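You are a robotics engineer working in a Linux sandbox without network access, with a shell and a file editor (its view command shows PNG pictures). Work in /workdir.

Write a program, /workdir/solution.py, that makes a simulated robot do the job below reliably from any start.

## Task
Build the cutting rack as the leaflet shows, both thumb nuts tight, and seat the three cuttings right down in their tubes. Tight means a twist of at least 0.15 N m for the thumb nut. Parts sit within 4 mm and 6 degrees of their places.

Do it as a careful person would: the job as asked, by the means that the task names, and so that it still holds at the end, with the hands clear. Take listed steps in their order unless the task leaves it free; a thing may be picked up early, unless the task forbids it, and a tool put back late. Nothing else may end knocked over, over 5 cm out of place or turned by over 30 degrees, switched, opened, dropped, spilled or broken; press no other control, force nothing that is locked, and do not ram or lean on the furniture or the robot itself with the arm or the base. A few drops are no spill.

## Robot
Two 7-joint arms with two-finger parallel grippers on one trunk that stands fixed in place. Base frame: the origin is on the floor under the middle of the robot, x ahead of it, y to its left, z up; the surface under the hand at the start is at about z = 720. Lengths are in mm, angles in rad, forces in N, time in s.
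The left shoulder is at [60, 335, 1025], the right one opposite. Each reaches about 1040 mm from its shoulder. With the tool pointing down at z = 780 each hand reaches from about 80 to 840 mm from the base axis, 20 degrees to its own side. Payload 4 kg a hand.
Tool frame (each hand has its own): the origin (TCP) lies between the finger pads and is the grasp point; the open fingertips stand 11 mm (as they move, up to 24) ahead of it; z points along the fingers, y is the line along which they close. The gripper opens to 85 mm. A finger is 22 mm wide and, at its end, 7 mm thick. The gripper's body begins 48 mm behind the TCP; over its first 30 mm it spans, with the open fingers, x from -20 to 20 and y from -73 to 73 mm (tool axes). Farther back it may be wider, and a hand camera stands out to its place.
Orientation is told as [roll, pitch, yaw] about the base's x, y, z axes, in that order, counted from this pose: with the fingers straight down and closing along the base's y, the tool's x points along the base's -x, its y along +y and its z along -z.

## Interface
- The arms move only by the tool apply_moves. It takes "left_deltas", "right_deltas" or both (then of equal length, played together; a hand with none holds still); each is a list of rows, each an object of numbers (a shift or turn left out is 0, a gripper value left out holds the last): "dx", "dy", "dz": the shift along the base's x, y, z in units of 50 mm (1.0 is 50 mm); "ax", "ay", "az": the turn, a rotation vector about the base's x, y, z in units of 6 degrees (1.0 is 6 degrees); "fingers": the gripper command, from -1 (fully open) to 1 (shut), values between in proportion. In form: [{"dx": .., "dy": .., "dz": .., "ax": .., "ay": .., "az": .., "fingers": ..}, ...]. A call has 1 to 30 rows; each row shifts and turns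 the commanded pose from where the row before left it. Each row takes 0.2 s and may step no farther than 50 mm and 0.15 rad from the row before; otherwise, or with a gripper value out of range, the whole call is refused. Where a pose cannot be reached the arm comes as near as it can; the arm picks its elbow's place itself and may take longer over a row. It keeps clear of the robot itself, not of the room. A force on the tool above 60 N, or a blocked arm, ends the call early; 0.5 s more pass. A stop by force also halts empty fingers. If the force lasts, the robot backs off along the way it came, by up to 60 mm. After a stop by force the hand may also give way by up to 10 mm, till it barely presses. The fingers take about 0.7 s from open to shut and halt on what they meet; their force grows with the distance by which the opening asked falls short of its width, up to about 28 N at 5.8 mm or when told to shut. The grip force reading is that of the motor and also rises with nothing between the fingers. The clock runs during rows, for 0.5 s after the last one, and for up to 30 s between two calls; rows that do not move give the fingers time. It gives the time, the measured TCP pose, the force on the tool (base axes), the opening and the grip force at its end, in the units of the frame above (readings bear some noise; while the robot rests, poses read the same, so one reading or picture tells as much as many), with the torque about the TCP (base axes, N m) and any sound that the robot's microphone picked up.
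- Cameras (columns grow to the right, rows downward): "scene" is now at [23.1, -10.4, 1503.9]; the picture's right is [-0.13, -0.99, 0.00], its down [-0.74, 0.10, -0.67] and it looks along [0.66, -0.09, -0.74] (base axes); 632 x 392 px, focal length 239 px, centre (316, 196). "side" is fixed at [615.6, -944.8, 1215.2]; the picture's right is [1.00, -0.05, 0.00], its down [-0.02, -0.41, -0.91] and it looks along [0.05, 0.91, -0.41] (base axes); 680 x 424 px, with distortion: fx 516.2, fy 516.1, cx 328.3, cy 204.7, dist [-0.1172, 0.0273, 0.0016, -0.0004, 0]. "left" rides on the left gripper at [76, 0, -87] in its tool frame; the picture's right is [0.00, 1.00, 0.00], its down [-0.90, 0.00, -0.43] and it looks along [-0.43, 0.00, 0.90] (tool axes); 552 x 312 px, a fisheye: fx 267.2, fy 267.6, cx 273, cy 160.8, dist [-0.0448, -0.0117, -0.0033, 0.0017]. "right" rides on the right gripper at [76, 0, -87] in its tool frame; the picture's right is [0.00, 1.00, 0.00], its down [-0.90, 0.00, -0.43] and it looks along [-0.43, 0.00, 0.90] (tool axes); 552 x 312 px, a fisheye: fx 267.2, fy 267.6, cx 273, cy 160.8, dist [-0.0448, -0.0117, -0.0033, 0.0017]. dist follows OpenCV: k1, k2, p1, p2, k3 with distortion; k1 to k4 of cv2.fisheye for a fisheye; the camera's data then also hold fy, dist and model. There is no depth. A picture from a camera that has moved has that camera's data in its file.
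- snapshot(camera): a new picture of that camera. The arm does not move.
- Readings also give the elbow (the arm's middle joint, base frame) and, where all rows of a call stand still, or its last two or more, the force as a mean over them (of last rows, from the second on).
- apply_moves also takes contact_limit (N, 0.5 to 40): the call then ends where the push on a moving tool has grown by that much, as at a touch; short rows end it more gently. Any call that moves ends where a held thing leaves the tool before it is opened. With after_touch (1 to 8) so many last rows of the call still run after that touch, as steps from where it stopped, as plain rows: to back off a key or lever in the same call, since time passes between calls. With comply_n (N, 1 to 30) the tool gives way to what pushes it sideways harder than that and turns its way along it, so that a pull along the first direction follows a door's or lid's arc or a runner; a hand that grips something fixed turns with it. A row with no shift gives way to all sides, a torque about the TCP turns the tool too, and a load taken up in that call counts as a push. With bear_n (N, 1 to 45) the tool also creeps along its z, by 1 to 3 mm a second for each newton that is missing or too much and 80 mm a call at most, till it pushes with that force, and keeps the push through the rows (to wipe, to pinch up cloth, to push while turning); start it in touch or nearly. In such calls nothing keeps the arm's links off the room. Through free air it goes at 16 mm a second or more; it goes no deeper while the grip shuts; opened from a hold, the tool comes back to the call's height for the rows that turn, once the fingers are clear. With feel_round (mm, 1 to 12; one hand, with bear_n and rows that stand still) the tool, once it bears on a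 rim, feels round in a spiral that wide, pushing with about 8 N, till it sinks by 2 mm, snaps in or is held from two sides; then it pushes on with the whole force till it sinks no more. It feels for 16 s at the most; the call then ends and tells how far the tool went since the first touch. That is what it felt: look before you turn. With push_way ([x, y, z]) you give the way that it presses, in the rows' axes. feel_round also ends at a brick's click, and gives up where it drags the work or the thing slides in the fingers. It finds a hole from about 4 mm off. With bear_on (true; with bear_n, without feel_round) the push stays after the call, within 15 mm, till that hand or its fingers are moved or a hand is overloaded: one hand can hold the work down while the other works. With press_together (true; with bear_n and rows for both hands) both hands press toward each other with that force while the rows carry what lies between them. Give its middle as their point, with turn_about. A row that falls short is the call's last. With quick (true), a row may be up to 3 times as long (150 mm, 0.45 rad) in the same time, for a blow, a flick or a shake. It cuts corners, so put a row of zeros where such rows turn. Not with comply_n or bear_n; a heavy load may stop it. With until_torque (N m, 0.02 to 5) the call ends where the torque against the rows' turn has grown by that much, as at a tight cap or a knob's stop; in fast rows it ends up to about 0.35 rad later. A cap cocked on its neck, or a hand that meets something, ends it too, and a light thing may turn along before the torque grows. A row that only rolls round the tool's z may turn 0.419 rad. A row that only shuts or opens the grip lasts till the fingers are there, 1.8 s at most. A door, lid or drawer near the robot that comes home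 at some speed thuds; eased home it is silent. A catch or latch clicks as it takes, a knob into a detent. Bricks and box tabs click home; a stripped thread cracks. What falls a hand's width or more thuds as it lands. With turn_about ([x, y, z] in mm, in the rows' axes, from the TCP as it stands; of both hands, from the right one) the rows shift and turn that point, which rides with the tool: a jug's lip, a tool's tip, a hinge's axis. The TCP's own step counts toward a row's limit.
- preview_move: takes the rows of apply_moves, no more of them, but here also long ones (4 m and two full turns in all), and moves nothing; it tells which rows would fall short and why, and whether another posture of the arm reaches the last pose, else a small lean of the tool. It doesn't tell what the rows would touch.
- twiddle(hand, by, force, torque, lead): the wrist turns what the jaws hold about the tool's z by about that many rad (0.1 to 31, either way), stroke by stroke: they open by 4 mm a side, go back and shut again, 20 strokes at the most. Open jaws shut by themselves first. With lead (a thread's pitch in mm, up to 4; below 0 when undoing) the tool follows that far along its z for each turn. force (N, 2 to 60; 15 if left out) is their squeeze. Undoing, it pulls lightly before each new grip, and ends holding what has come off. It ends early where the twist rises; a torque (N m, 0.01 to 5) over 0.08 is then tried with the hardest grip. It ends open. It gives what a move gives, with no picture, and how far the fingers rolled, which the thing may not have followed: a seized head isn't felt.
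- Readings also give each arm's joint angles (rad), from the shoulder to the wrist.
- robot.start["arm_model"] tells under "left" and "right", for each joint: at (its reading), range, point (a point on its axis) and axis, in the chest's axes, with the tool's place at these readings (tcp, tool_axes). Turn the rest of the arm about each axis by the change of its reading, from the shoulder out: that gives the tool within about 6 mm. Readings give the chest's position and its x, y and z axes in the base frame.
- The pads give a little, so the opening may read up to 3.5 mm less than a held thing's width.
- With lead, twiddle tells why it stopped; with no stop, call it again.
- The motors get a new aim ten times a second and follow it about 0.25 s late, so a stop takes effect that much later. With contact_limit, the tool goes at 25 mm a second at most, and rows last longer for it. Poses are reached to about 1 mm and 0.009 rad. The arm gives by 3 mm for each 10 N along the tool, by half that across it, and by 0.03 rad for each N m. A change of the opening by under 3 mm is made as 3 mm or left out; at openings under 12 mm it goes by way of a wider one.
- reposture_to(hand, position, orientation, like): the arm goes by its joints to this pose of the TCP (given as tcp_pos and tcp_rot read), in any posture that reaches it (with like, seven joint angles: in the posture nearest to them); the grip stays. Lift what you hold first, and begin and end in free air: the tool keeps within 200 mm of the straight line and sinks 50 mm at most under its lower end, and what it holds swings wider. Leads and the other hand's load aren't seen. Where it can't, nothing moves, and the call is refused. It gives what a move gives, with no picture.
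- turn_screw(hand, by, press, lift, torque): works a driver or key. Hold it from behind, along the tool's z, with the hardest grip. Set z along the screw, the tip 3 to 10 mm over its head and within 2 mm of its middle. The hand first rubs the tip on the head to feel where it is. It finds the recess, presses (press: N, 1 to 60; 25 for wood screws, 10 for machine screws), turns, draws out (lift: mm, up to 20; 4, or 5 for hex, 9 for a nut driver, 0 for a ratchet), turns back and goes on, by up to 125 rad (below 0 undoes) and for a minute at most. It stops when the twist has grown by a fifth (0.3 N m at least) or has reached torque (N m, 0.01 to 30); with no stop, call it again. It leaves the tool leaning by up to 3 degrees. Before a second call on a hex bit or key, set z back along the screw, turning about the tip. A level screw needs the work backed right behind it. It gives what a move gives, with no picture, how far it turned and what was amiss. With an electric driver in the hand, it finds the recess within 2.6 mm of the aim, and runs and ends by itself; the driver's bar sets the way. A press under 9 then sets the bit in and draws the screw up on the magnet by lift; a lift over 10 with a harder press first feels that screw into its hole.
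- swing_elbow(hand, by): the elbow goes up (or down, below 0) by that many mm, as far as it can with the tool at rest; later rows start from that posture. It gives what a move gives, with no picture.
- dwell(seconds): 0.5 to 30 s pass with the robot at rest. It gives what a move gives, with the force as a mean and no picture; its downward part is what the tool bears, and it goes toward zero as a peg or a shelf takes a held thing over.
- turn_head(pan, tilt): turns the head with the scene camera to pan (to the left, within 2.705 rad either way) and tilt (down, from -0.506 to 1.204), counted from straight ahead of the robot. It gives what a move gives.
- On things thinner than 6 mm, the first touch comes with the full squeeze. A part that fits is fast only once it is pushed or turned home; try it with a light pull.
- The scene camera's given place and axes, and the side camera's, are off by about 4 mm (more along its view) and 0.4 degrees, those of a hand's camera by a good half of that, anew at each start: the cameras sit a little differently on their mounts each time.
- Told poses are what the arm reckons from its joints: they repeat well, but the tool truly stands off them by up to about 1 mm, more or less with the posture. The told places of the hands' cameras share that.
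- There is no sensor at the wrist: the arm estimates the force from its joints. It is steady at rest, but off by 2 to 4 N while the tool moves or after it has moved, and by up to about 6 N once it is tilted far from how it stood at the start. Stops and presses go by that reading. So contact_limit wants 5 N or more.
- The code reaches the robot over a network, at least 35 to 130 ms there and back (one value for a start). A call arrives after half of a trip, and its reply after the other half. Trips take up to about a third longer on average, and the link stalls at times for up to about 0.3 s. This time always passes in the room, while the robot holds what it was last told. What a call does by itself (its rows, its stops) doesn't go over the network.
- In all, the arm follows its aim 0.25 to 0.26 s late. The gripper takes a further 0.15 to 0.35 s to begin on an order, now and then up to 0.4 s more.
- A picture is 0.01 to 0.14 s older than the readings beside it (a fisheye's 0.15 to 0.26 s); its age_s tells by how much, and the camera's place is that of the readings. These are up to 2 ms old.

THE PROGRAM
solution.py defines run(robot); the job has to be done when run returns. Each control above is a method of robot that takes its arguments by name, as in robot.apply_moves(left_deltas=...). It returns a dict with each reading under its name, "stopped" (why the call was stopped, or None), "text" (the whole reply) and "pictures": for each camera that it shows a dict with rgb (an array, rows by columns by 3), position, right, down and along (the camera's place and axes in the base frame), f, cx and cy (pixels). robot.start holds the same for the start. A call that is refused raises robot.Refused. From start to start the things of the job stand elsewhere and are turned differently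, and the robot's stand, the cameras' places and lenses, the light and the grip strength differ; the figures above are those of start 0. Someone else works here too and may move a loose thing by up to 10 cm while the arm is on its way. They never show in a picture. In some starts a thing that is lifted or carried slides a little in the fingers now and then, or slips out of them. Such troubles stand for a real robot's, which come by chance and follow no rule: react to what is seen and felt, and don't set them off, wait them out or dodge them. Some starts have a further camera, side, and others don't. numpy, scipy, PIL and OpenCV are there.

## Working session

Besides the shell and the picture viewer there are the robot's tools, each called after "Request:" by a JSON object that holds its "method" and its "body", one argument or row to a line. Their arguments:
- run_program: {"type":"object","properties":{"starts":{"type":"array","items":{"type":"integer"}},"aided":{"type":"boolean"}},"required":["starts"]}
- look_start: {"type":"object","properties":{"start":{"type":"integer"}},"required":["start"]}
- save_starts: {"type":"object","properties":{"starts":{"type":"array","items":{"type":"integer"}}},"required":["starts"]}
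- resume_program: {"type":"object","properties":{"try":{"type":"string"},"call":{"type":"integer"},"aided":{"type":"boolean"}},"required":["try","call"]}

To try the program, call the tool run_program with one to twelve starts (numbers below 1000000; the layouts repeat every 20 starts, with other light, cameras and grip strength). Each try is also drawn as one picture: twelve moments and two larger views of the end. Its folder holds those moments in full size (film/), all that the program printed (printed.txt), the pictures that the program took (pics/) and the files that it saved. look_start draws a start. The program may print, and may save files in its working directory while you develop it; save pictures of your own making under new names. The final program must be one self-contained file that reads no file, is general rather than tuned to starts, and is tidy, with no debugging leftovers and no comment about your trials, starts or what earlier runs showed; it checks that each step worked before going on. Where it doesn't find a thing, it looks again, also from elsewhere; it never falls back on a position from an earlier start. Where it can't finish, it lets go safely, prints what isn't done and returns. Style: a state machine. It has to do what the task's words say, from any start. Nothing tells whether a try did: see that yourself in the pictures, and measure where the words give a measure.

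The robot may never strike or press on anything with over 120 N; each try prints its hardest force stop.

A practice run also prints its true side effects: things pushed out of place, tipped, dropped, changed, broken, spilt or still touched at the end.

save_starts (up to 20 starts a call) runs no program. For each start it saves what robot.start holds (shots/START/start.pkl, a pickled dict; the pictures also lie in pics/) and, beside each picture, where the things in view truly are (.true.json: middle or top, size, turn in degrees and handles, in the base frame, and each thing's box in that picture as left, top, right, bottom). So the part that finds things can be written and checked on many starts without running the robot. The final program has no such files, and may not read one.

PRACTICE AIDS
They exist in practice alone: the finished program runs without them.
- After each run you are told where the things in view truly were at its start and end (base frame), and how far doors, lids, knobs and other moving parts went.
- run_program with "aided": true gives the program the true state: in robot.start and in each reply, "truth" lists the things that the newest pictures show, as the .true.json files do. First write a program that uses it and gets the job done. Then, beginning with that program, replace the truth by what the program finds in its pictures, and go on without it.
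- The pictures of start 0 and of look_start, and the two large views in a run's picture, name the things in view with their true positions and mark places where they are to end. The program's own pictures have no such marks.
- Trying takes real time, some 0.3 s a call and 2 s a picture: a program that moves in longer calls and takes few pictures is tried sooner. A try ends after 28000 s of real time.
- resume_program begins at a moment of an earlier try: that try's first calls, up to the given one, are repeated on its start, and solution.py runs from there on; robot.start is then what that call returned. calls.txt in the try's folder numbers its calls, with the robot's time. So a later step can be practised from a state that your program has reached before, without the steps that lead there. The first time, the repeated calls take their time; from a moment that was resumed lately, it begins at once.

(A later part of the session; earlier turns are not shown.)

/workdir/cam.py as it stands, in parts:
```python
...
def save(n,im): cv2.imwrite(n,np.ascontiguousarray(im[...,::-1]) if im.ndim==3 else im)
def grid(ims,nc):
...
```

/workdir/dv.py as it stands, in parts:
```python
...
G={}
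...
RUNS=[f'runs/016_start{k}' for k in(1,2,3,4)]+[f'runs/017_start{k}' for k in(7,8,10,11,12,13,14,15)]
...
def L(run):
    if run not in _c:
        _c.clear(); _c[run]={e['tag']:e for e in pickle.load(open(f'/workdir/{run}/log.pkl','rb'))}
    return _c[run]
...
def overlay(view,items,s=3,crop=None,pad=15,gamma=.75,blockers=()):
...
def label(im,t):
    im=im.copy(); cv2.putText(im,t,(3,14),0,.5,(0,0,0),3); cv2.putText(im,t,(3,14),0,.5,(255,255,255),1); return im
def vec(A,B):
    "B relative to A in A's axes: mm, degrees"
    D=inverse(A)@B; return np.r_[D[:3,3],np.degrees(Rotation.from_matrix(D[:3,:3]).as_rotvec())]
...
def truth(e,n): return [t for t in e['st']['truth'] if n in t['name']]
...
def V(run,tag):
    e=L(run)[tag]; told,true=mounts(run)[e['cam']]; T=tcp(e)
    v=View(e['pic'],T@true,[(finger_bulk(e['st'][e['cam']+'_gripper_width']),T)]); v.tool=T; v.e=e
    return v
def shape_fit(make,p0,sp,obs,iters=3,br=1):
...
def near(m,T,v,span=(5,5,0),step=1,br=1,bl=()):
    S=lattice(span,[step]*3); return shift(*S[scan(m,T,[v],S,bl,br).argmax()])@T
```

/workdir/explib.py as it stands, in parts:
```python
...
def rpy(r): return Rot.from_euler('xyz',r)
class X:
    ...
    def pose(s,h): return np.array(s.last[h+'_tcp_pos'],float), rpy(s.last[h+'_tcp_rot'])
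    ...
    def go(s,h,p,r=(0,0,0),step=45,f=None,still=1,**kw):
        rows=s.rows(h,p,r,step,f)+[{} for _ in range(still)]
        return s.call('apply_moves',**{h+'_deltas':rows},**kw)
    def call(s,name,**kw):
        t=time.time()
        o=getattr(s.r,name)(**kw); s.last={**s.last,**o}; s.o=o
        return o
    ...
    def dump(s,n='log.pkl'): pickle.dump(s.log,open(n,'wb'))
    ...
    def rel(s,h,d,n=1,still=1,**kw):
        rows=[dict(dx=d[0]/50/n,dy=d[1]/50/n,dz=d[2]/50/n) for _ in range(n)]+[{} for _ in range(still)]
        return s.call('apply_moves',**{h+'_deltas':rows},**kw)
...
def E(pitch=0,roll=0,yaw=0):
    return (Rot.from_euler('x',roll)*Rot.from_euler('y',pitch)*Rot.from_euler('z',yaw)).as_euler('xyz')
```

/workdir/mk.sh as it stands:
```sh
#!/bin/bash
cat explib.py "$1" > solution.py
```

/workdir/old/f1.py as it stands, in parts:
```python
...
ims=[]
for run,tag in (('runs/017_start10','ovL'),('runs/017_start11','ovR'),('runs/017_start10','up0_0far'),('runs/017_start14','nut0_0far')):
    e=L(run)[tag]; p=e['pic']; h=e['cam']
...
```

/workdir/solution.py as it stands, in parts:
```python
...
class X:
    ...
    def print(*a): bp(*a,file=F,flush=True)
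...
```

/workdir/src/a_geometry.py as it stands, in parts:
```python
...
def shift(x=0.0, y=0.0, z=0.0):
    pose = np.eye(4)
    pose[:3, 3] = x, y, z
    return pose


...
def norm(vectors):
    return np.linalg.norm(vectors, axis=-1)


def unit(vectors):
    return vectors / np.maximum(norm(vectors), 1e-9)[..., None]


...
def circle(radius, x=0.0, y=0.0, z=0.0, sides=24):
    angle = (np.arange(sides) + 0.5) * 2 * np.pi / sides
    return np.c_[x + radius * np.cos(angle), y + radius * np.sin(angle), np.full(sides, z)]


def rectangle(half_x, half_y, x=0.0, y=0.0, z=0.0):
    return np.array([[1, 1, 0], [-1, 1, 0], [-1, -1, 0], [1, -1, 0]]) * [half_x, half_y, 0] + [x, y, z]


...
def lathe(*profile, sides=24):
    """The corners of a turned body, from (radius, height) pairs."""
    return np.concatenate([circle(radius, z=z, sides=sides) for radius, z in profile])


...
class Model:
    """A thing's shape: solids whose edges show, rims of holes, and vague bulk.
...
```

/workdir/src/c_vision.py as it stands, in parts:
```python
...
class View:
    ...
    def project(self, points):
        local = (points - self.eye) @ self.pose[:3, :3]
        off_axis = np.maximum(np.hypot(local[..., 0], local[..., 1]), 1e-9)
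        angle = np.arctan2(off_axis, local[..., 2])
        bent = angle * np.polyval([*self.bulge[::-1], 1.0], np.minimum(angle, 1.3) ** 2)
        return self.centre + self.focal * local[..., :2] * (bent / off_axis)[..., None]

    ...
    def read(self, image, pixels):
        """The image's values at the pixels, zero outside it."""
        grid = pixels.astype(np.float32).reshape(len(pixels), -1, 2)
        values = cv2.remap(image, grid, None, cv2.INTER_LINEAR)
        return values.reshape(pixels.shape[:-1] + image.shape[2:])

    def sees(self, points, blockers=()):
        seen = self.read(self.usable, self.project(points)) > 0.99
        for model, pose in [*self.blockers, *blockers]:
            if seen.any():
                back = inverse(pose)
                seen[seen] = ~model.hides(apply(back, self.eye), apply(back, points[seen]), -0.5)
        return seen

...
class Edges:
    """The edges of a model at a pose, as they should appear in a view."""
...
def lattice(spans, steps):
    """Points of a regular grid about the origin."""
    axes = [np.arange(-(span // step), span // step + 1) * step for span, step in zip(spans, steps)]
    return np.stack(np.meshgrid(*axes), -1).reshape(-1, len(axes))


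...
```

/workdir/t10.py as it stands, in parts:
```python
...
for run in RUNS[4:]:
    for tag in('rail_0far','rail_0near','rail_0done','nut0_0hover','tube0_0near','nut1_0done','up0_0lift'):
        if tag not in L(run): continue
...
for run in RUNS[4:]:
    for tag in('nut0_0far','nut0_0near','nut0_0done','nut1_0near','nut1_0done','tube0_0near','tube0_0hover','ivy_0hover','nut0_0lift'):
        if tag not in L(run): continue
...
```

View /workdir/v/a.png

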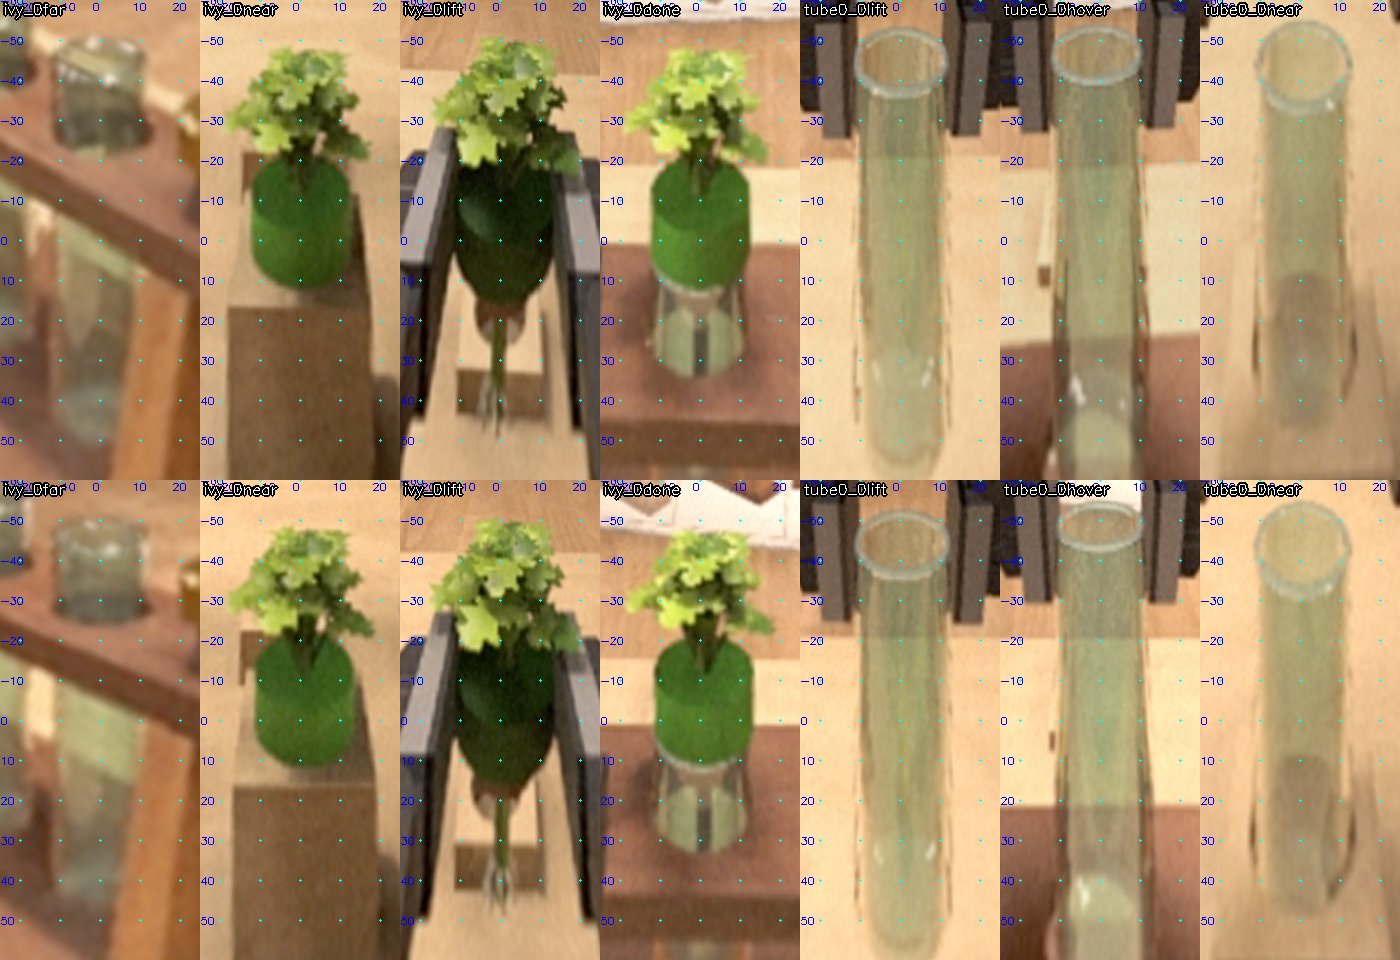

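View /workdir/v/b.png

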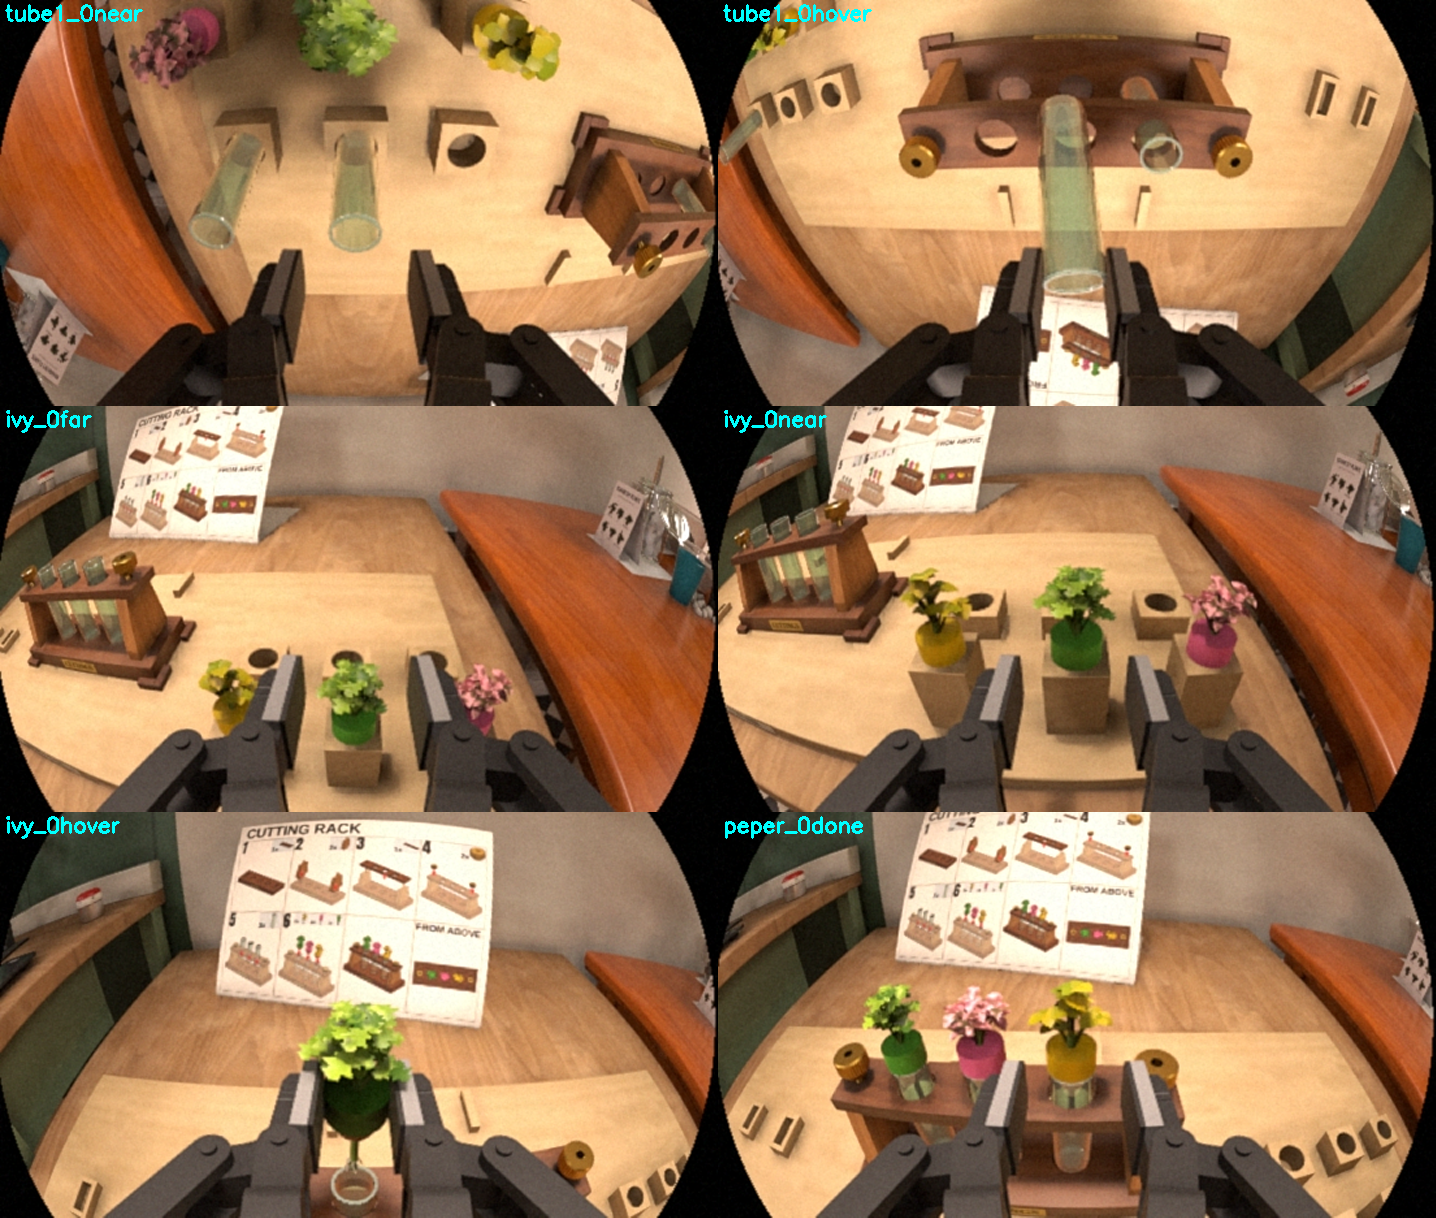

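```bash
cd /workdir && cat > t12.py <<'EOF'
from dv import *
def mk(p):
    r,z0,ro,ri,zl,zt=p
    a=np.radians([20,45,70,90])
    return Model([lathe(*[(r*np.sin(t),z0+r-r*np.cos(t)) for t in a],(r,zl),sides=20),lathe((ro,zl),(ro,zt))],[circle(ri,z=zt)])
p0=[9.5,1.5,12,10,89.5,92]; m=mk(p0); obs=[]
for run in RUNS[4:]:
    for tag in('tube0_0far','tube0_0near','tube1_0near','tube2_0near','tube0_0lift','tube1_0lift','ovR'):
        if tag not in L(run): continue
        v=V(run,tag)
        for t in truth(v.e,'rooting'):
            T=shift(*t['centre'])@shift(z=-46)
            if t['tilt']>1 or norm(T[:3,3]-v.eye)>(250 if tag!='ovR' else 400) or T[1,3]>-200: continue
            if len(Edges(m,T,v).points)<20: continue
            bl=[(Model([box(17,17,0,20)]),T)] if T[2,3]<734 else []
            obs.append(dict(views=[v],pose=near(m,T,v,(4,4,0),br=.3,bl=bl),spread=[1.5,1.5,.7,.01,.01,1e-4],tag=tag,T=T,blockers=bl))
m=shape_fit(mk,p0,[1]*6,obs,br=.3)
for o in obs[28:44]: print(o['tag'],vec(o['T'],o['fit']),round(o['q'],2))
ims=[overlay(o['views'][0],[(m,o['fit'])],380,blockers=o['blockers']) for o in obs[32:46:2]]
def mk(p):
    r,h,p0,p1,pl,sr,sl=p
    return Model([lathe((r,0),(r,h)),lathe((p0,0),(p1,-pl),sides=16),lathe((sr,-pl),(sr,-sl),sides=12)],bulk=[lathe((3,13.5),(17,27),(17,40),(8,47),sides=8)])
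p0=[12.5,13,9.5,6,17,1.7,42]; m=mk(p0); obs=[]
off={'ivy':[1,-1,0],'nerve':[0,-1,4],'peper':[-2,1,-1]}
for run in RUNS[4:]:
    for tag in [f'{n}_0{k}' for n in off for k in('far','near','lift','done')]+['tube1_0far','ovR']:
        if tag not in L(run): continue
        v=V(run,tag)
        for n in off:
          for t in truth(v.e,n):
            T=shift(*t['centre'])@shift(*off[n])
            if t['tilt']>4 or norm(T[:3,3]-v.eye)>330: continue
            if len(Edges(m,T,v).points)<20: continue
            held='lift' in tag and tag.startswith(n)
            bl=[(Model([box(17,17,-47,0)]),T)] if not held else []
            obs.append(dict(views=[v],pose=near(m,T,v,(4,4,0),br=.5,bl=bl),spread=[1.5,1.5,.7,.01,.06 if held else .01,1e-4],tag=tag+n,T=T,blockers=bl,tt=t['tilt']))
m=shape_fit(mk,p0,[1,1,1,1,2,.5,2],obs,br=.5)
for o in obs[30:50]: print(o['tag'],vec(o['T'],o['fit']),round(o['q'],2),o['tt'])
ims2=[overlay(o['views'][0],[(m,o['fit'])],280,blockers=o['blockers']) for o in obs[30:48:2]]+[overlay(o['views'][0],[(m,o['fit'])],280,blockers=o['blockers']) for o in obs if not o['blockers']][:5]
a=grid(ims,7); b=grid(ims2,7); G=np.zeros((a.shape[0]+b.shape[0],max(a.shape[1],b.shape[1]),3),np.uint8); G[:a.shape[0],:a.shape[1]]=a; G[a.shape[0]:,:b.shape[1]]=b
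save('v/a.png',cv2.resize(G,None,fx=.8,fy=.8,interpolation=cv2.INTER_AREA))
EOF
time python3 t12.py
```

```text
[ 9.67 -0.25 12.03 10.17 89.63 91.68] res 0.657 n 38 q 0.42
[ 9.81 -0.19 12.08 10.29 89.88 91.55] res 0.602 n 40 q 0.44
[ 9.94 -0.18 12.3  10.25 90.27 91.25] res 0.539 n 49 q 0.45
sd [0.04 0.51 0.04 0.05 0.21 0.19]
tube0_0near [-0.17  0.23  0.22  0.25 -0.13 -0.  ] 0.39
tube0_0near [-0.09 -0.59  0.43 -0.22 -0.08 -0.  ] 0.43
tube1_0near [-0.37  0.47  0.15  0.4  -0.19 -0.  ] 0.38
tube1_0near [-0.45 -0.61 -0.14 -0.28  0.07 -0.  ] 0.49
tube2_0near [-0.25  0.37  0.22  0.31 -0.16 -0.  ] 0.44
tube0_0lift [-0.16  0.65  0.18  0.3  -0.1  -0.  ] 0.37
tube1_0lift [-0.25  0.19 -0.53  0.06  0.08 -0.  ] 0.4
tube0_0near [-0.44 -1.93  0.18 -0.62 -0.02  0.  ] 0.48
tube0_0near [-0.3  -0.97  0.16 -0.24  0.01 -0.  ] 0.49
tube1_0near [ 0.66 -0.81 -0.   -0.1  -0.1  -0.  ] 0.46
tube1_0near [ 0.39 -1.26 -0.19 -0.2   0.07  0.  ] 0.56
tube2_0near [-0.48 -1.09 -0.09 -0.03 -0.13 -0.  ] 0.51
tube0_0lift [ 0.74 -0.47  0.05  0.16  0.03 -0.  ] 0.43
tube1_0lift [ 0.12 -0.49 -0.14  0.   -0.08 -0.  ] 0.42
tube0_0near [-0.41 -0.74 -0.37 -0.18 -0.03  0.  ] 0.43
tube0_0near [-1.16 -0.87  0.33 -0.35  0.07 -0.  ] 0.44
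[12.65 13.09 10.11  5.83 17.93  1.78 42.68] res 0.297 n 150 q 0.69
[12.67 13.09 10.2   5.69 18.63  1.85 43.23] res 0.27 n 150 q 0.69
[12.68 13.08 10.17  5.55 19.28  1.91 43.44] res 0.27 n 150 q 0.69
sd [0.03 0.06 0.47 0.3  0.65 0.09 0.75]
nerve_0doneivy [ 0.   -0.51 -0.01 -0.01 -0.    0.  ] 0.75 0
nerve_0donepeper [-0.86 -2.01 -0.26 -0.02  0.02 -0.  ] 0.86 0
peper_0farpeper [-0.34 -0.1  -0.08 -0.03  0.09  0.  ] 0.8 0
peper_0nearpeper [-0.28 -0.24 -0.16  0.06  0.04  0.  ] 0.76 0
peper_0doneivy [-0.2   0.06 -0.06  0.03 -0.01  0.  ] 0.76 0
tube1_0farnerve [ 0.13 -0.04  0.08 -0.01  0.02  0.  ] 0.69 0
ivy_0farivy [-0.53  0.21 -0.02 -0.01 -0.    0.  ] 0.78 0
ivy_0nearivy [-0.25  0.02 -0.07  0.16 -0.04 -0.  ] 0.79 0
ivy_0nearnerve [-0.18 -0.41 -0.1   0.09 -0.02 -0.  ] 0.75 0
ivy_0nearpeper [-0.51  0.01  0.03 -0.09  0.08  0.  ] 0.76 0
ivy_0liftivy [ 0.37 -0.58 -0.19  1.34  2.02 -0.  ] 0.7 2
ivy_0doneivy [-0.45 -0.09  0.02 -0.09  0.15 -0.  ] 0.78 0
nerve_0farnerve [-0.67  0.4  -0.2   0.04 -0.05 -0.  ] 0.76 0
nerve_0farpeper [-1.03  0.07 -0.02 -0.    0.03  0.  ] 0.8 0
nerve_0nearnerve [ 0.26  0.02 -0.17  0.14 -0.01  0.  ] 0.75 0
nerve_0nearpeper [ 0.11  0.37 -0.13 -0.05  0.01  0.  ] 0.81 0
nerve_0liftnerve [ 0.31  0.81 -0.15 -0.02  3.13  0.  ] 0.59 3
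nerve_0liftpeper [-3.66 -4.26 -0.    0.01  0.01  0.  ] 0.08 0
nerve_0doneivy [-0.77 -0.15 -0.12  0.05 -0.08  0.  ] 0.79 0
nerve_0donenerve [-0.05  0.45 -0.17 -0.07 -0.02 -0.  ] 0.77 0
real	0m9.072s
user	0m10.124s
sys	0m0.536s
```

View /workdir/v/a.png

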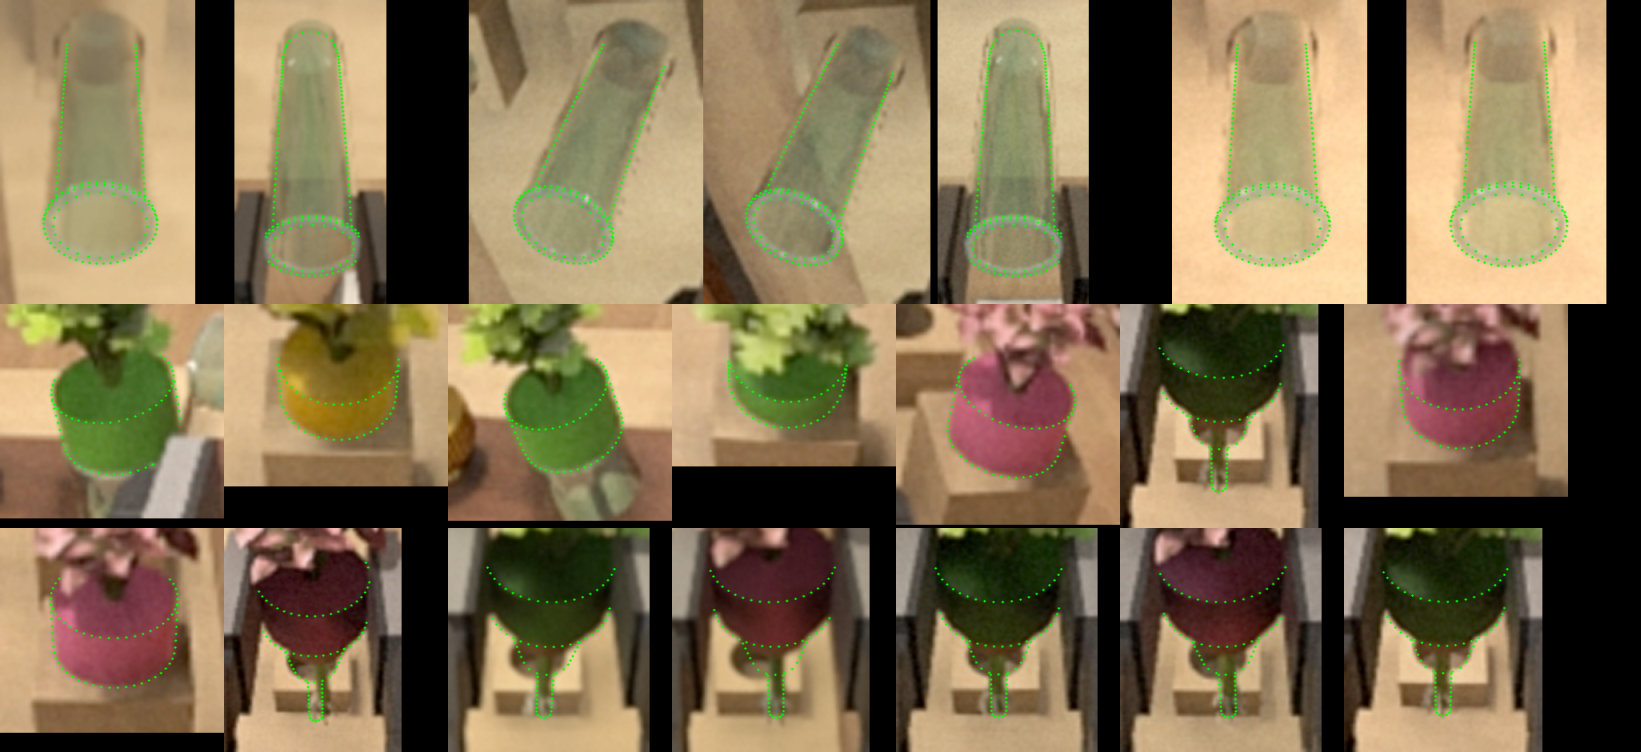

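```bash
cd /workdir && cat > t13.py <<'EOF'
from dv import *
S={}
for run in RUNS:
    for tag in ['ovR','ovL','up0_0far','nut0_0far','tube1_0far','ivy_0far','rail_0far','nerve_0near']:
        if tag not in L(run): continue
        v=V(run,tag); lg=np.log(v.light)
        P=lattice((150,380,0),(10,10,1))+[728,-75,732]; P=P[v.sees(P)]; c=v.read(lg,v.project(P)); c=c[c[:,1]>np.percentile(c[:,1],40)]; w=np.median(c,0)
        if tag=='ovL': print(run,np.round(255*np.exp(w/2.2)))
        def add(n,P):
            P=P[v.sees(P)]
            if len(P)==0 or norm(P.mean(0)-v.eye)>420: return
            c=v.read(lg,v.project(P))-w; S.setdefault(n,{}).setdefault(run,[]).append(np.c_[c[:,0]-c[:,1],c[:,2]-c[:,1],c[:,1]])
        add('board',P)
        add('table',lattice((20,300,0),(10,10,1))+[535,-75,720])
        if tag in('ovR','ovL','up0_0far'): add('base',lattice((10,100,0),(3,3,1))+[718-26,-75,752]); 
        for t in v.e['st']['truth']:
            c=np.array(t['centre'],float); n=t['name']
            if t['tilt']>3: continue
            if 'upright' in n: add('upright',lattice((12,4,18),(3,2,3))+c)
            if 'nut' in n: add('nut',circle(7.5)+c+[0,0,7])
            if 'rooting' in n and c[2]<780: add('tube',lattice((4,4,20),(2,2,4))+c+[0,0,8])
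            for k,o in {'ivy':[1,-1,0],'nerve':[0,-1,4],'peper':[-2,1,-1]}.items():
                if k in n:
                    d=v.eye-c; d[2]=0
                    add(k+' collar',lattice((0,5,3),(1,1,1))+c+o+[0,0,6]+12.5*unit(d)); add(k+' leaves',lattice((8,8,4),(2,2,2))+c+o+[0,0,33])
pickle.dump(S,open('v/col.pkl','wb'))
for n,d in S.items():
    A=np.concatenate([x for r in d.values() for x in r]); M=np.array([np.median(np.concatenate(r),0) for r in d.values()])
    print(f'{n:14s}',*[np.percentile(A[:,k],[5,25,50,75,95]) for k in range(3)],M.std(0))
im=np.full((600,900,3),255,np.uint8)
cols={'board':(200,200,120),'table':(120,120,120),'base':(120,0,0),'upright':(255,120,0),'nut':(0,0,0),'tube':(0,200,255),'ivy collar':(0,120,0),'ivy leaves':(100,255,100),'nerve collar':(200,0,200),'nerve leaves':(255,150,220),'peper collar':(200,160,0),'peper leaves':(230,230,0)}
for n,d in S.items():
    A=np.concatenate([x for r in d.values() for x in r]); A=A[np.random.permutation(len(A))[:1200]]
    for a in A: cv2.circle(im,(int(450+a[0]*200),int(200-a[1]*170)),1,cols[n],-1)
for x in np.arange(-2,2.1,.5): cv2.putText(im,str(x),(int(440+x*200),12),0,.4,(0,0,0))
for y in np.arange(-2,1.1,.5): cv2.putText(im,str(y),(0,int(204-y*170)),0,.4,(0,0,0))
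save('v/a.png',im)
EOF
time python3 t13.py
```

```text
runs/016_start1 [256. 201. 131.]
runs/016_start2 [255. 229. 170.]
runs/016_start3 [249. 199. 140.]
runs/016_start4 [230. 192. 136.]
runs/017_start7 [255. 216. 155.]
runs/017_start8 [225. 182. 127.]
runs/017_start10 [251. 215. 156.]
runs/017_start11 [255. 238. 158.]
runs/017_start12 [229. 190. 136.]
runs/017_start13 [225. 201. 152.]
runs/017_start14 [249. 210. 151.]
runs/017_start15 [235. 191. 131.]
tube           [-0.39 -0.3  -0.23 -0.15 -0.01] [-0.2  -0.13 -0.08 -0.02  0.08] [-1.32 -1.07 -0.94 -0.83 -0.62] [0.07 0.04 0.05]
ivy collar     [-1.42 -1.3  -1.12 -0.79 -0.3 ] [-1.5  -1.33 -1.17 -0.84 -0.36] [-1.97 -1.73 -1.56 -1.32 -0.85] [0.05 0.19 0.12]
ivy leaves     [-0.86 -0.77 -0.7  -0.63 -0.53] [-1.53 -1.26 -1.02 -0.82 -0.52] [-1.75 -1.09 -0.76 -0.47 -0.21] [0.07 0.07 0.04]
nerve collar   [0.32 1.04 1.31 1.41 1.53] [0.16 0.82 1.03 1.13 1.25] [-3.22 -2.92 -2.65 -2.31 -1.2 ] [0.09 0.06 0.16]
nerve leaves   [0.27 0.46 0.56 0.66 0.8 ] [0.23 0.44 0.55 0.62 0.71] [-3.14 -2.17 -1.45 -1.05 -0.57] [0.06 0.05 0.08]
peper collar   [0.04 0.17 0.24 0.31 0.47] [-2.13 -1.84 -1.57 -1.23 -0.5 ] [-2.43 -1.72 -1.45 -1.23 -0.94] [0.1  0.2  0.24]
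peper leaves   [-0.37 -0.19 -0.1  -0.02  0.14] [-2.08 -1.62 -1.17 -0.71  0.01] [-3.27 -2.13 -0.84 -0.37 -0.18] [0.06 0.14 0.09]
upright        [0.11 0.46 0.58 0.67 0.84] [-0.64 -0.51 -0.39 -0.27  0.27] [-2.93 -2.5  -1.92 -1.42 -0.61] [0.05 0.06 0.08]
nut            [-0.38  0.06  0.21  0.31  0.4 ] [-1.13 -0.98 -0.81 -0.38  0.6 ] [-2.07 -1.62 -1.   -0.15  0.44] [0.02 0.04 0.36]
board          [-0.12 -0.02  0.03  0.33  0.59] [-0.35 -0.05 -0.    0.04  0.18] [-2.77 -1.46 -0.29  0.04  0.2 ] [0.02 0.01 0.04]
base           [0.41 0.47 0.51 0.56 0.63] [-0.15 -0.07 -0.01  0.04  0.1 ] [-1.62 -1.48 -1.4  -1.33 -1.23] [0.05 0.04 0.04]
table          [-0.09  0.14  0.18  0.22  0.31] [-0.12 -0.07 -0.03  0.03  0.49] [-2.19 -1.14 -0.69 -0.54 -0.39] [0.03 0.02 0.05]
real	0m2.838s
user	0m4.823s
sys	0m0.236s
```

View /workdir/v/a.png

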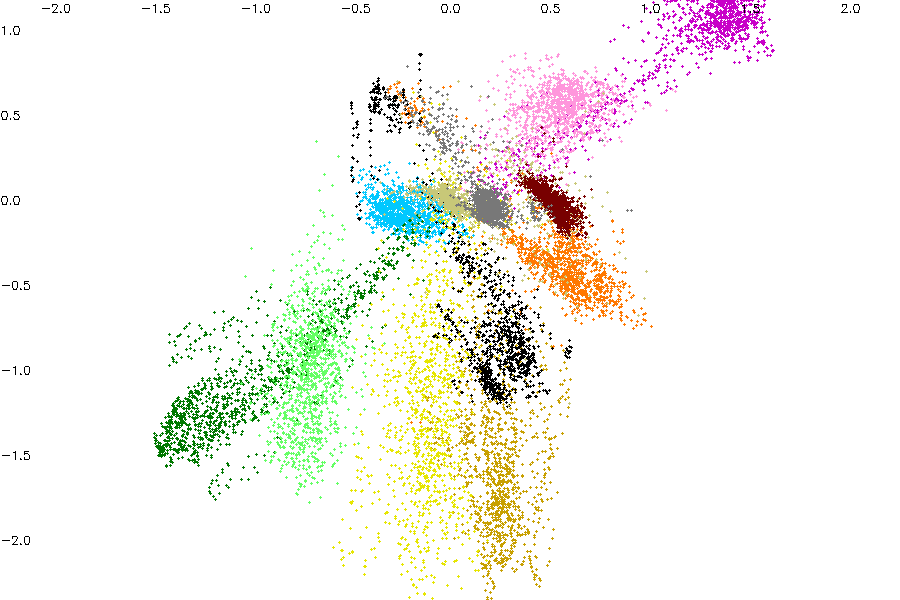

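```bash
cd /workdir && cat > t14.py <<'EOF'
from dv import *
run='runs/017_start14'
ims=[]
def show(tag,items,crop=None):
    v=V(run,tag); ims.append(label(overlay(v,items,420,crop),tag))
UH=Model([box(23,12,0,12)],[rectangle(18,8,z=12)]); TH=Model([box(17,17,0,22)],[circle(12.5,z=22)]); CH=Model([box(17,17,0,47)])
BARS=Model([box(25,2.5,0,12,y=y) for y in(-57,57)])
CL=Model([c for sx in(-1,1) for sy in(-1,1) for c in (box(3.5,14,-20,-10,sx*44,sy*105),box(14,3.5,-20,-10,sx*33,sy*116))],bulk=[box(40,112,-20,0)])
def sf(mk,p0,T,tags,runs=RUNS[6:]):
    obs=[dict(views=[V(r,t)],pose=T,spread=[1,1,.5,.003,.003,.003]) for r in runs for t in tags if t in L(r)]
    m=shape_fit(mk,p0,[3]*len(p0),obs,5); o=obs[-1]; ims.append(overlay(o['views'][0],[(m,o['fit'])],420)); o=obs[-2]; ims.append(overlay(o['views'][0],[(m,o['fit'])],420))
sf(lambda p:Model([box(p[0],p[1],0,p[2])],[rectangle(p[3],p[4],z=p[2])]),[23,12,12,18,8],shift(703,160,732),['up1_0far','nut0_0far'])
sf(lambda p:Model([box(p[0],p[0],0,p[1])],[circle(p[2],z=p[1])]),[17,22,12.5],shift(698,-290,732),['tube1_0near','peper_0far'])
sf(lambda p:Model([box(p[0],p[0],0,p[1])]),[17,47],shift(613,-364,732),['nerve_0near','peper_0near'])
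sf(lambda p:Model([box(p[0],p[1],0,p[2],y=y) for y in(-p[3],p[3])]),[22,2.5,12,57],shift(848,-75,732),['tube1_0hover','tube0_0hover'])
sf(lambda p:Model([c for sx in(-1,1) for sy in(-1,1) for c in (box(p[0],p[1],-20,p[2],sx*(40.5+p[0]),sy*(112.5+2*p[0]-p[1])),box(p[3],p[0],-20,p[2],sx*(40.5+2*p[0]-p[3]),sy*(112.5+p[0])))],bulk=[box(40,112,-20,0)]),[3.5,14,-10,14],shift(718,-75,752),['up0_0near','tube0_0near'])
save('v/a.png',cv2.resize(grid(ims,4),None,fx=.75,fy=.75,interpolation=cv2.INTER_AREA))
EOF
python3 t14.py | awk 'NR%6==5'
cat > old/e16.py <<'EOF'
def run(robot):
    x=X(robot)
    x.call('reposture_to',hand='right',position=[520,-340,1010],orientation=[0,0,0],like=[-.65,.66,-1.15,1.47,.6,1.4,2.6])
    for rows in ([dict(dx=2),dict(dz=-2)],[dict(dx=8),dict(dz=-3),dict(dx=-8)],[dict(az=20)],[dict(az=-20),dict(az=-20)],[dict(az=-40)]):
        t=time.time(); o=robot.preview_move(right_deltas=rows); print(round(time.time()-t,2),o)
    x.go('left',[712,15,900],E(-.55)); x.show('left')
    for k in range(3): x.call('dwell',seconds=.5); x.show('left')
    o=robot.snapshot(camera='left'); print({k:v for k,v in o.items() if k!='pictures'})
    for d in ([.3,0,0],[.3,0,0],[.3,0,0],[-.3,0,0],[-.3,0,0],[0,.3,0],[0,.3,0],[0,-.3,0],[0,0,-20],[0,0,20]):
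        x.rel('left',d,1 if abs(d[2])<1 else 5); print(d,x.last['time'],x.last['left_tcp_pos'],x.last['left_tcp_rot'])
EOF
cat mk.sh; cat explib.py old/e16.py > solution.py
```

```text
[23.46 13.54 12.15 17.92  8.04] res 0.174 n 12 q 0.75
[18.58 22.09 12.94] res 0.241 n 12 q 0.62
[15.85 46.95] res 0.143 n 12 q 0.8
[22.   2.5 12.  57. ] res nan n 0 q 0.28
[  3.86  13.7  -12.75  13.56] res 0.257 n 12 q 0.84
#!/bin/bash
cat explib.py "$1" > solution.py
numpy/_core/fromnumeric.py:3860: RuntimeWarning: Mean of empty slice.
  return _methods._mean(a, axis=axis, dtype=dtype,
numpy/_core/_methods.py:144: RuntimeWarning: invalid value encountered in scalar divide
  ret = ret.dtype.type(ret / rcount)
```

View /workdir/v/a.png

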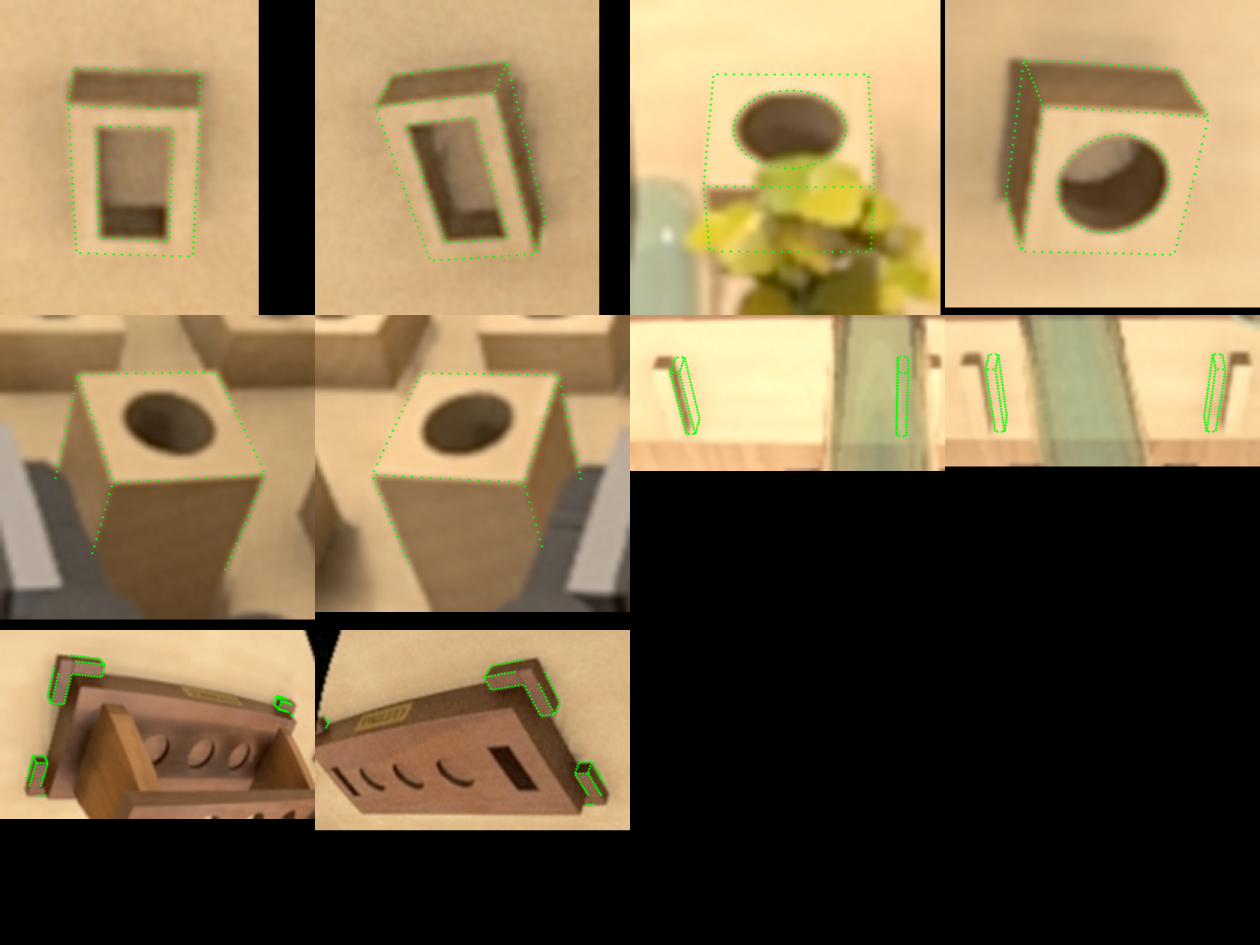

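Request:
{"method": "run_program", "body": {
  "starts": [0],
  "aided": true
}}

```text
start 0: the program ran to its end; ended at 20 s after 21 calls; force stops 0; side effects: none; picture: runs/018_start0/film.png
truly, at the start (base frame, mm): rack upright middle [703.0, 235.0, 777.0], turned -90.0 degrees; rack upright middle [703.0, 160.0, 777.0], turned -90.0 degrees; tube rail middle [848.0, -75.0, 749.0], turned -90.0 degrees; rooting tube middle [698.0, -290.0, 778.0], turned -90.0 degrees; rooting tube middle [698.0, -359.0, 778.0], turned -90.0 degrees; rooting tube middle [698.0, -428.0, 778.0], turned -90.0 degrees; ivy cutting middle [612.0, -363.0, 779.0], turned -90.0 degrees; nerve plant cutting middle [613.0, -432.0, 775.0], turned -90.0 degrees; peperomia cutting middle [615.0, -296.0, 780.0], turned -90.0 degrees; thumb nut middle [608.0, 235.0, 739.0], turned -90.0 degrees; thumb nut middle [608.0, 160.0, 739.0], turned -90.0 degrees; cutting rack base middle [718.0, -75.0, 742.0], turned -90.0 degrees; cutting rack board middle [728.0, -75.0, 749.0], turned -90.0 degrees
truly, at the end (base frame, mm): rack upright middle [703.0, 235.0, 777.0], turned -90.0 degrees; rack upright middle [703.0, 160.0, 777.0], turned -90.0 degrees; tube rail middle [848.0, -75.0, 749.0], turned -90.0 degrees; rooting tube middle [698.0, -290.0, 778.0], turned -90.0 degrees; rooting tube middle [698.0, -359.0, 778.0], turned -90.0 degrees; rooting tube middle [698.0, -428.0, 778.0], turned -90.0 degrees; ivy cutting middle [612.0, -363.0, 779.0], turned -90.0 degrees; nerve plant cutting middle [613.0, -432.0, 775.0], turned -90.0 degrees; peperomia cutting middle [615.0, -296.0, 780.0], turned -90.0 degrees; thumb nut middle [608.0, 235.0, 739.0],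 turned -90.0 degrees; thumb nut middle [608.0, 160.0, 739.0], turned -90.0 degrees; cutting rack base middle [718.0, -75.0, 742.0], turned -90.0 degrees; cutting rack board middle [728.0, -75.0, 749.0], turned -90.0 degrees; cutting rack leaflet middle [1149.0, -45.0, 853.0], turned -89.0 degrees
name': 'rack upright', 'centre': [703.0, 160.0, 777.0], 'size': [14.0, 64.0, 91.0], 'yaw': -90.0, 'tilt': 0, 'foot_top_z': [732.0, 823.0]}, {'name': 'tube rail', 'centre': [848.0, -75.0, 749.0], 'size': [212.0, 42.0, 10.0], 'yaw': -90.0, 'tilt': 0, 'foot_top_z': [744.0, 754.0]}, {'name': 'rooting tube', 'centre': [698.0, -290.0, 778.0], 'size': [24.0, 24.0, 92.0], 'yaw': -90.0, 'tilt': 0, 'foot_top_z': [732.0, 824.0]}, {'name': 'rooting tube', 'centre': [698.0, -359.0, 778.0], 'size': [24.0, 24.0, 92.0], 'yaw': -90.0, 'tilt': 0, 'foot_top_z': [732.0, 824.0]}, {'name': 'rooting tube', 'centre': [698.0, -428.0, 778.0], 'size': [24.0, 24.0, 92.0], 'yaw': -90.0, 'tilt': 0, 'foot_top_z': [732.0, 824.0]}, {'name': 'ivy cutting', 'centre': [612.0, -363.0, 779.0], 'size': [38.0, 34.0, 91.0], 'yaw': -90.0, 'tilt': 0, 'foot_top_z': [733.0, 824.0]}, {'name': 'nerve plant cutting', 'centre': [613.0, -432.0, 775.0], 'size': [37.0, 31.0, 85.0], 'yaw': -90.0, 'tilt': 0, 'foot_top_z': [733.0, 818.0]}, {'name': 'peperomia cutting', 'centre': [615.0, -296.0, 780.0], 'size': [40.0, 30.0, 94.0], 'yaw': -90.0, 'tilt': 0, 'foot_top_z': [733.0, 827.0]}, {'name': 'thumb nut', 'centre': [608.0, 235.0, 739.0], 'size': [24.0, 24.0, 15.0], 'yaw': -90.0, 'tilt': 0, 'foot_top_z': [732.0, 747.0]}, {'name': 'thumb nut', 'centre': [608.0, 160.0, 739.0], 'size': [24.0, 24.0, 15.0], 'yaw': -90.0, 'tilt': 0, 'foot_top_z': [732.0, 747.0]}, {'name': 'cutting rack base', 'centre': [718.0, -75.0, 742.0], 'size': [224.0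, 80.0, 20.0], 'yaw': -90.0, 'tilt': 0, 'foot_top_z': [732.0, 752.0]}, {'name': 'cutting rack board', 'centre': [728.0, -75.0, 749.0], 'size': [780.0, 320.0, 59.0], 'yaw': -90.0, 'tilt': 0, 'foot_top_z': [720.0, 779.0]}, {'name': 'cutting rack leaflet', 'centre': [1149.0, -45.0, 853.0], 'size': [420.0, 193.0, 265.0], 'yaw': -89.0, 'tilt': 0, 'foot_top_z': [720.0, 985.0]}]}
[0.3, 0, 0] 8.7 [712.2, 15.4, 899.4] [-0.002, -0.55, -0.002]
[0.3, 0, 0] 9.7 [712.2, 15.4, 899.6] [-0.002, -0.55, -0.002]
[0.3, 0, 0] 10.7 [712.2, 15.5, 899.5] [-0.002, -0.55, -0.002]
[-0.3, 0, 0] 11.7 [712.2, 15.4, 899.5] [-0.002, -0.55, -0.002]
[-0.3, 0, 0] 12.7 [712.2, 15.4, 899.5] [-0.002, -0.55, -0.002]
[0, 0.3, 0] 13.8 [712.2, 15.5, 899.5] [-0.002, -0.55, -0.002]
[0, 0.3, 0] 14.8 [712.2, 15.4, 899.5] [-0.002, -0.55, -0.002]
[0, -0.3, 0] 15.9 [712.2, 15.5, 899.5] [-0.002, -0.55, -0.002]
[0, 0, -20] 17.7 [711.3, 15.1, 879.8] [-0.002, -0.55, -0.002]
[0, 0, 20] 19.5 [711.7, 15.8, 900.1] [-0.002, -0.55, -0.002]
```

```bash
cd /workdir && sed "s/'truth': \[.*//" runs/018_start0/printed.txt | cut -c1-1300 | head -12
cat > old/e17.py <<'EOF'
def run(robot):
    x=X(robot)
    x.call('reposture_to',hand='right',position=[520,-340,1010],orientation=[0,0,0],like=[-.65,.66,-1.15,1.47,.6,1.4,2.6])
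    def err(h,p,r):
        p0,r0=x.pose(h); return np.r_[np.array(p)-p0,(rpy(r)*r0.inv()).as_rotvec()]
    def row(e): return dict(zip(('dx','dy','dz','ax','ay','az'),map(float,np.r_[e[:3]/50,e[3:]/np.radians(6)])))
    def pr(t,e): print(t,np.round(e[:3],1),np.round(e[3:]*1000).astype(int))
    for h,p,r in (('left',[712,15,850],E(-.55)),('right',[712,-100,860],E(-.2,0,-1.57)),('right',[700,-75,870],E(-1.45,0,-3.14))):
        if h=='right': x.go('left',[450,350,1000])
        p=np.array(p,float); x.go(h,p+[0,0,30],r)
        for mode in('plain','hop3','hop8'):
            x.go(h,p+[-20,10,30],r); x.go(h,p+[0,0,20],r); x.go(h,p,r,step=8); pr(h+' '+mode,err(h,p,r))
            for k in range(3):
                e=err(h,p,r); up={'plain':0,'hop3':3,'hop8':8}[mode]; u=np.array([0,0,up,0,0,0.])
                x.call('apply_moves',**{h+'_deltas':[row(e+u),{},row(-u/2),row(-u/2)] if up else [row(e)]}); pr('    ',err(h,p,r))
            x.call('apply_moves',**{h+'_deltas':[{'dz':-2/50}]*2}); pr('  -4',err(h,p-[0,0,4],r))
            x.call('apply_moves',**{h+'_deltas':[{'dz':-2/50}]*5}); pr('  -14',err(h,p-[0,0,14],r))
EOF
cat explib.py old/e17.py > solution.py
```

```text
0.31 {'stopped': None, 'text': 'every row is in reach', 'every row is in reach': '', 
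0.77 {'stopped': None, 'text': 'right hand would fall short: row 1, 2, 3 (row 1: joint 7 at its end (1 is at the shoulder); short by 189.0 mm and 0.0 rad; another posture of the arm reaches the last pose)', 'right hand would fall short': 'row 1, 2, 3 (row 1: joint 7 at its end (1 is at the shoulder); short by 189.0 mm and 0.0 rad; another posture of the arm reaches the last pose)', 
0.66 {'stopped': None, 'text': 'right hand would fall short: row 1 (row 1: joint 6, 7 at its end (1 is at the shoulder); short by 1.0 mm and 1.169 rad; another posture of the arm reaches the last pose)', 'right hand would fall short': 'row 1 (row 1: joint 6, 7 at its end (1 is at the shoulder); short by 1.0 mm and 1.169 rad; another posture of the arm reaches the last pose)', 
0.41 {'stopped': None, 'text': 'every row is in reach', 'every row is in reach': '', 
0.37 {'stopped': None, 'text': 'every row is in reach', 'every row is in reach': '', 
 t 4.1 left [711.3, 15.4, 899.8] [-0.002, -0.55, -0.002] F [-0.4, 0.1, 0.5] T [-0.02, 0.17, -0.03] w 85.2 0.2 stop 
 t 5.2 left [711.3, 15.5, 899.7] [-0.002, -0.55, -0.002] F [-0.3, 0.1, 0.3] T [-0.03, 0.17, -0.02] w 85.2 0.2 stop 
 t 6.4 left [711.3, 15.5, 899.7] [-0.002, -0.55, -0.002] F [-0.4, 0.1, 0.1] T [-0.02, 0.15, -0.03] w 85.2 0.1 stop 
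 t 7.5 left [711.3, 15.5, 899.7] [-0.002, -0.55, -0.002] F [-0.2, -0.1, 0.1] T [0.01, 0.17, -0.02] w 85.2 0.2 stop 
{'stopped': None, 'text': 'taken', 'taken': '', 
[0.3, 0, 0] 8.7 [712.2, 15.4, 899.4] [-0.002, -0.55, -0.002]
[0.3, 0, 0] 9.7 [712.2, 15.4, 899.6] [-0.002, -0.55, -0.002]
```

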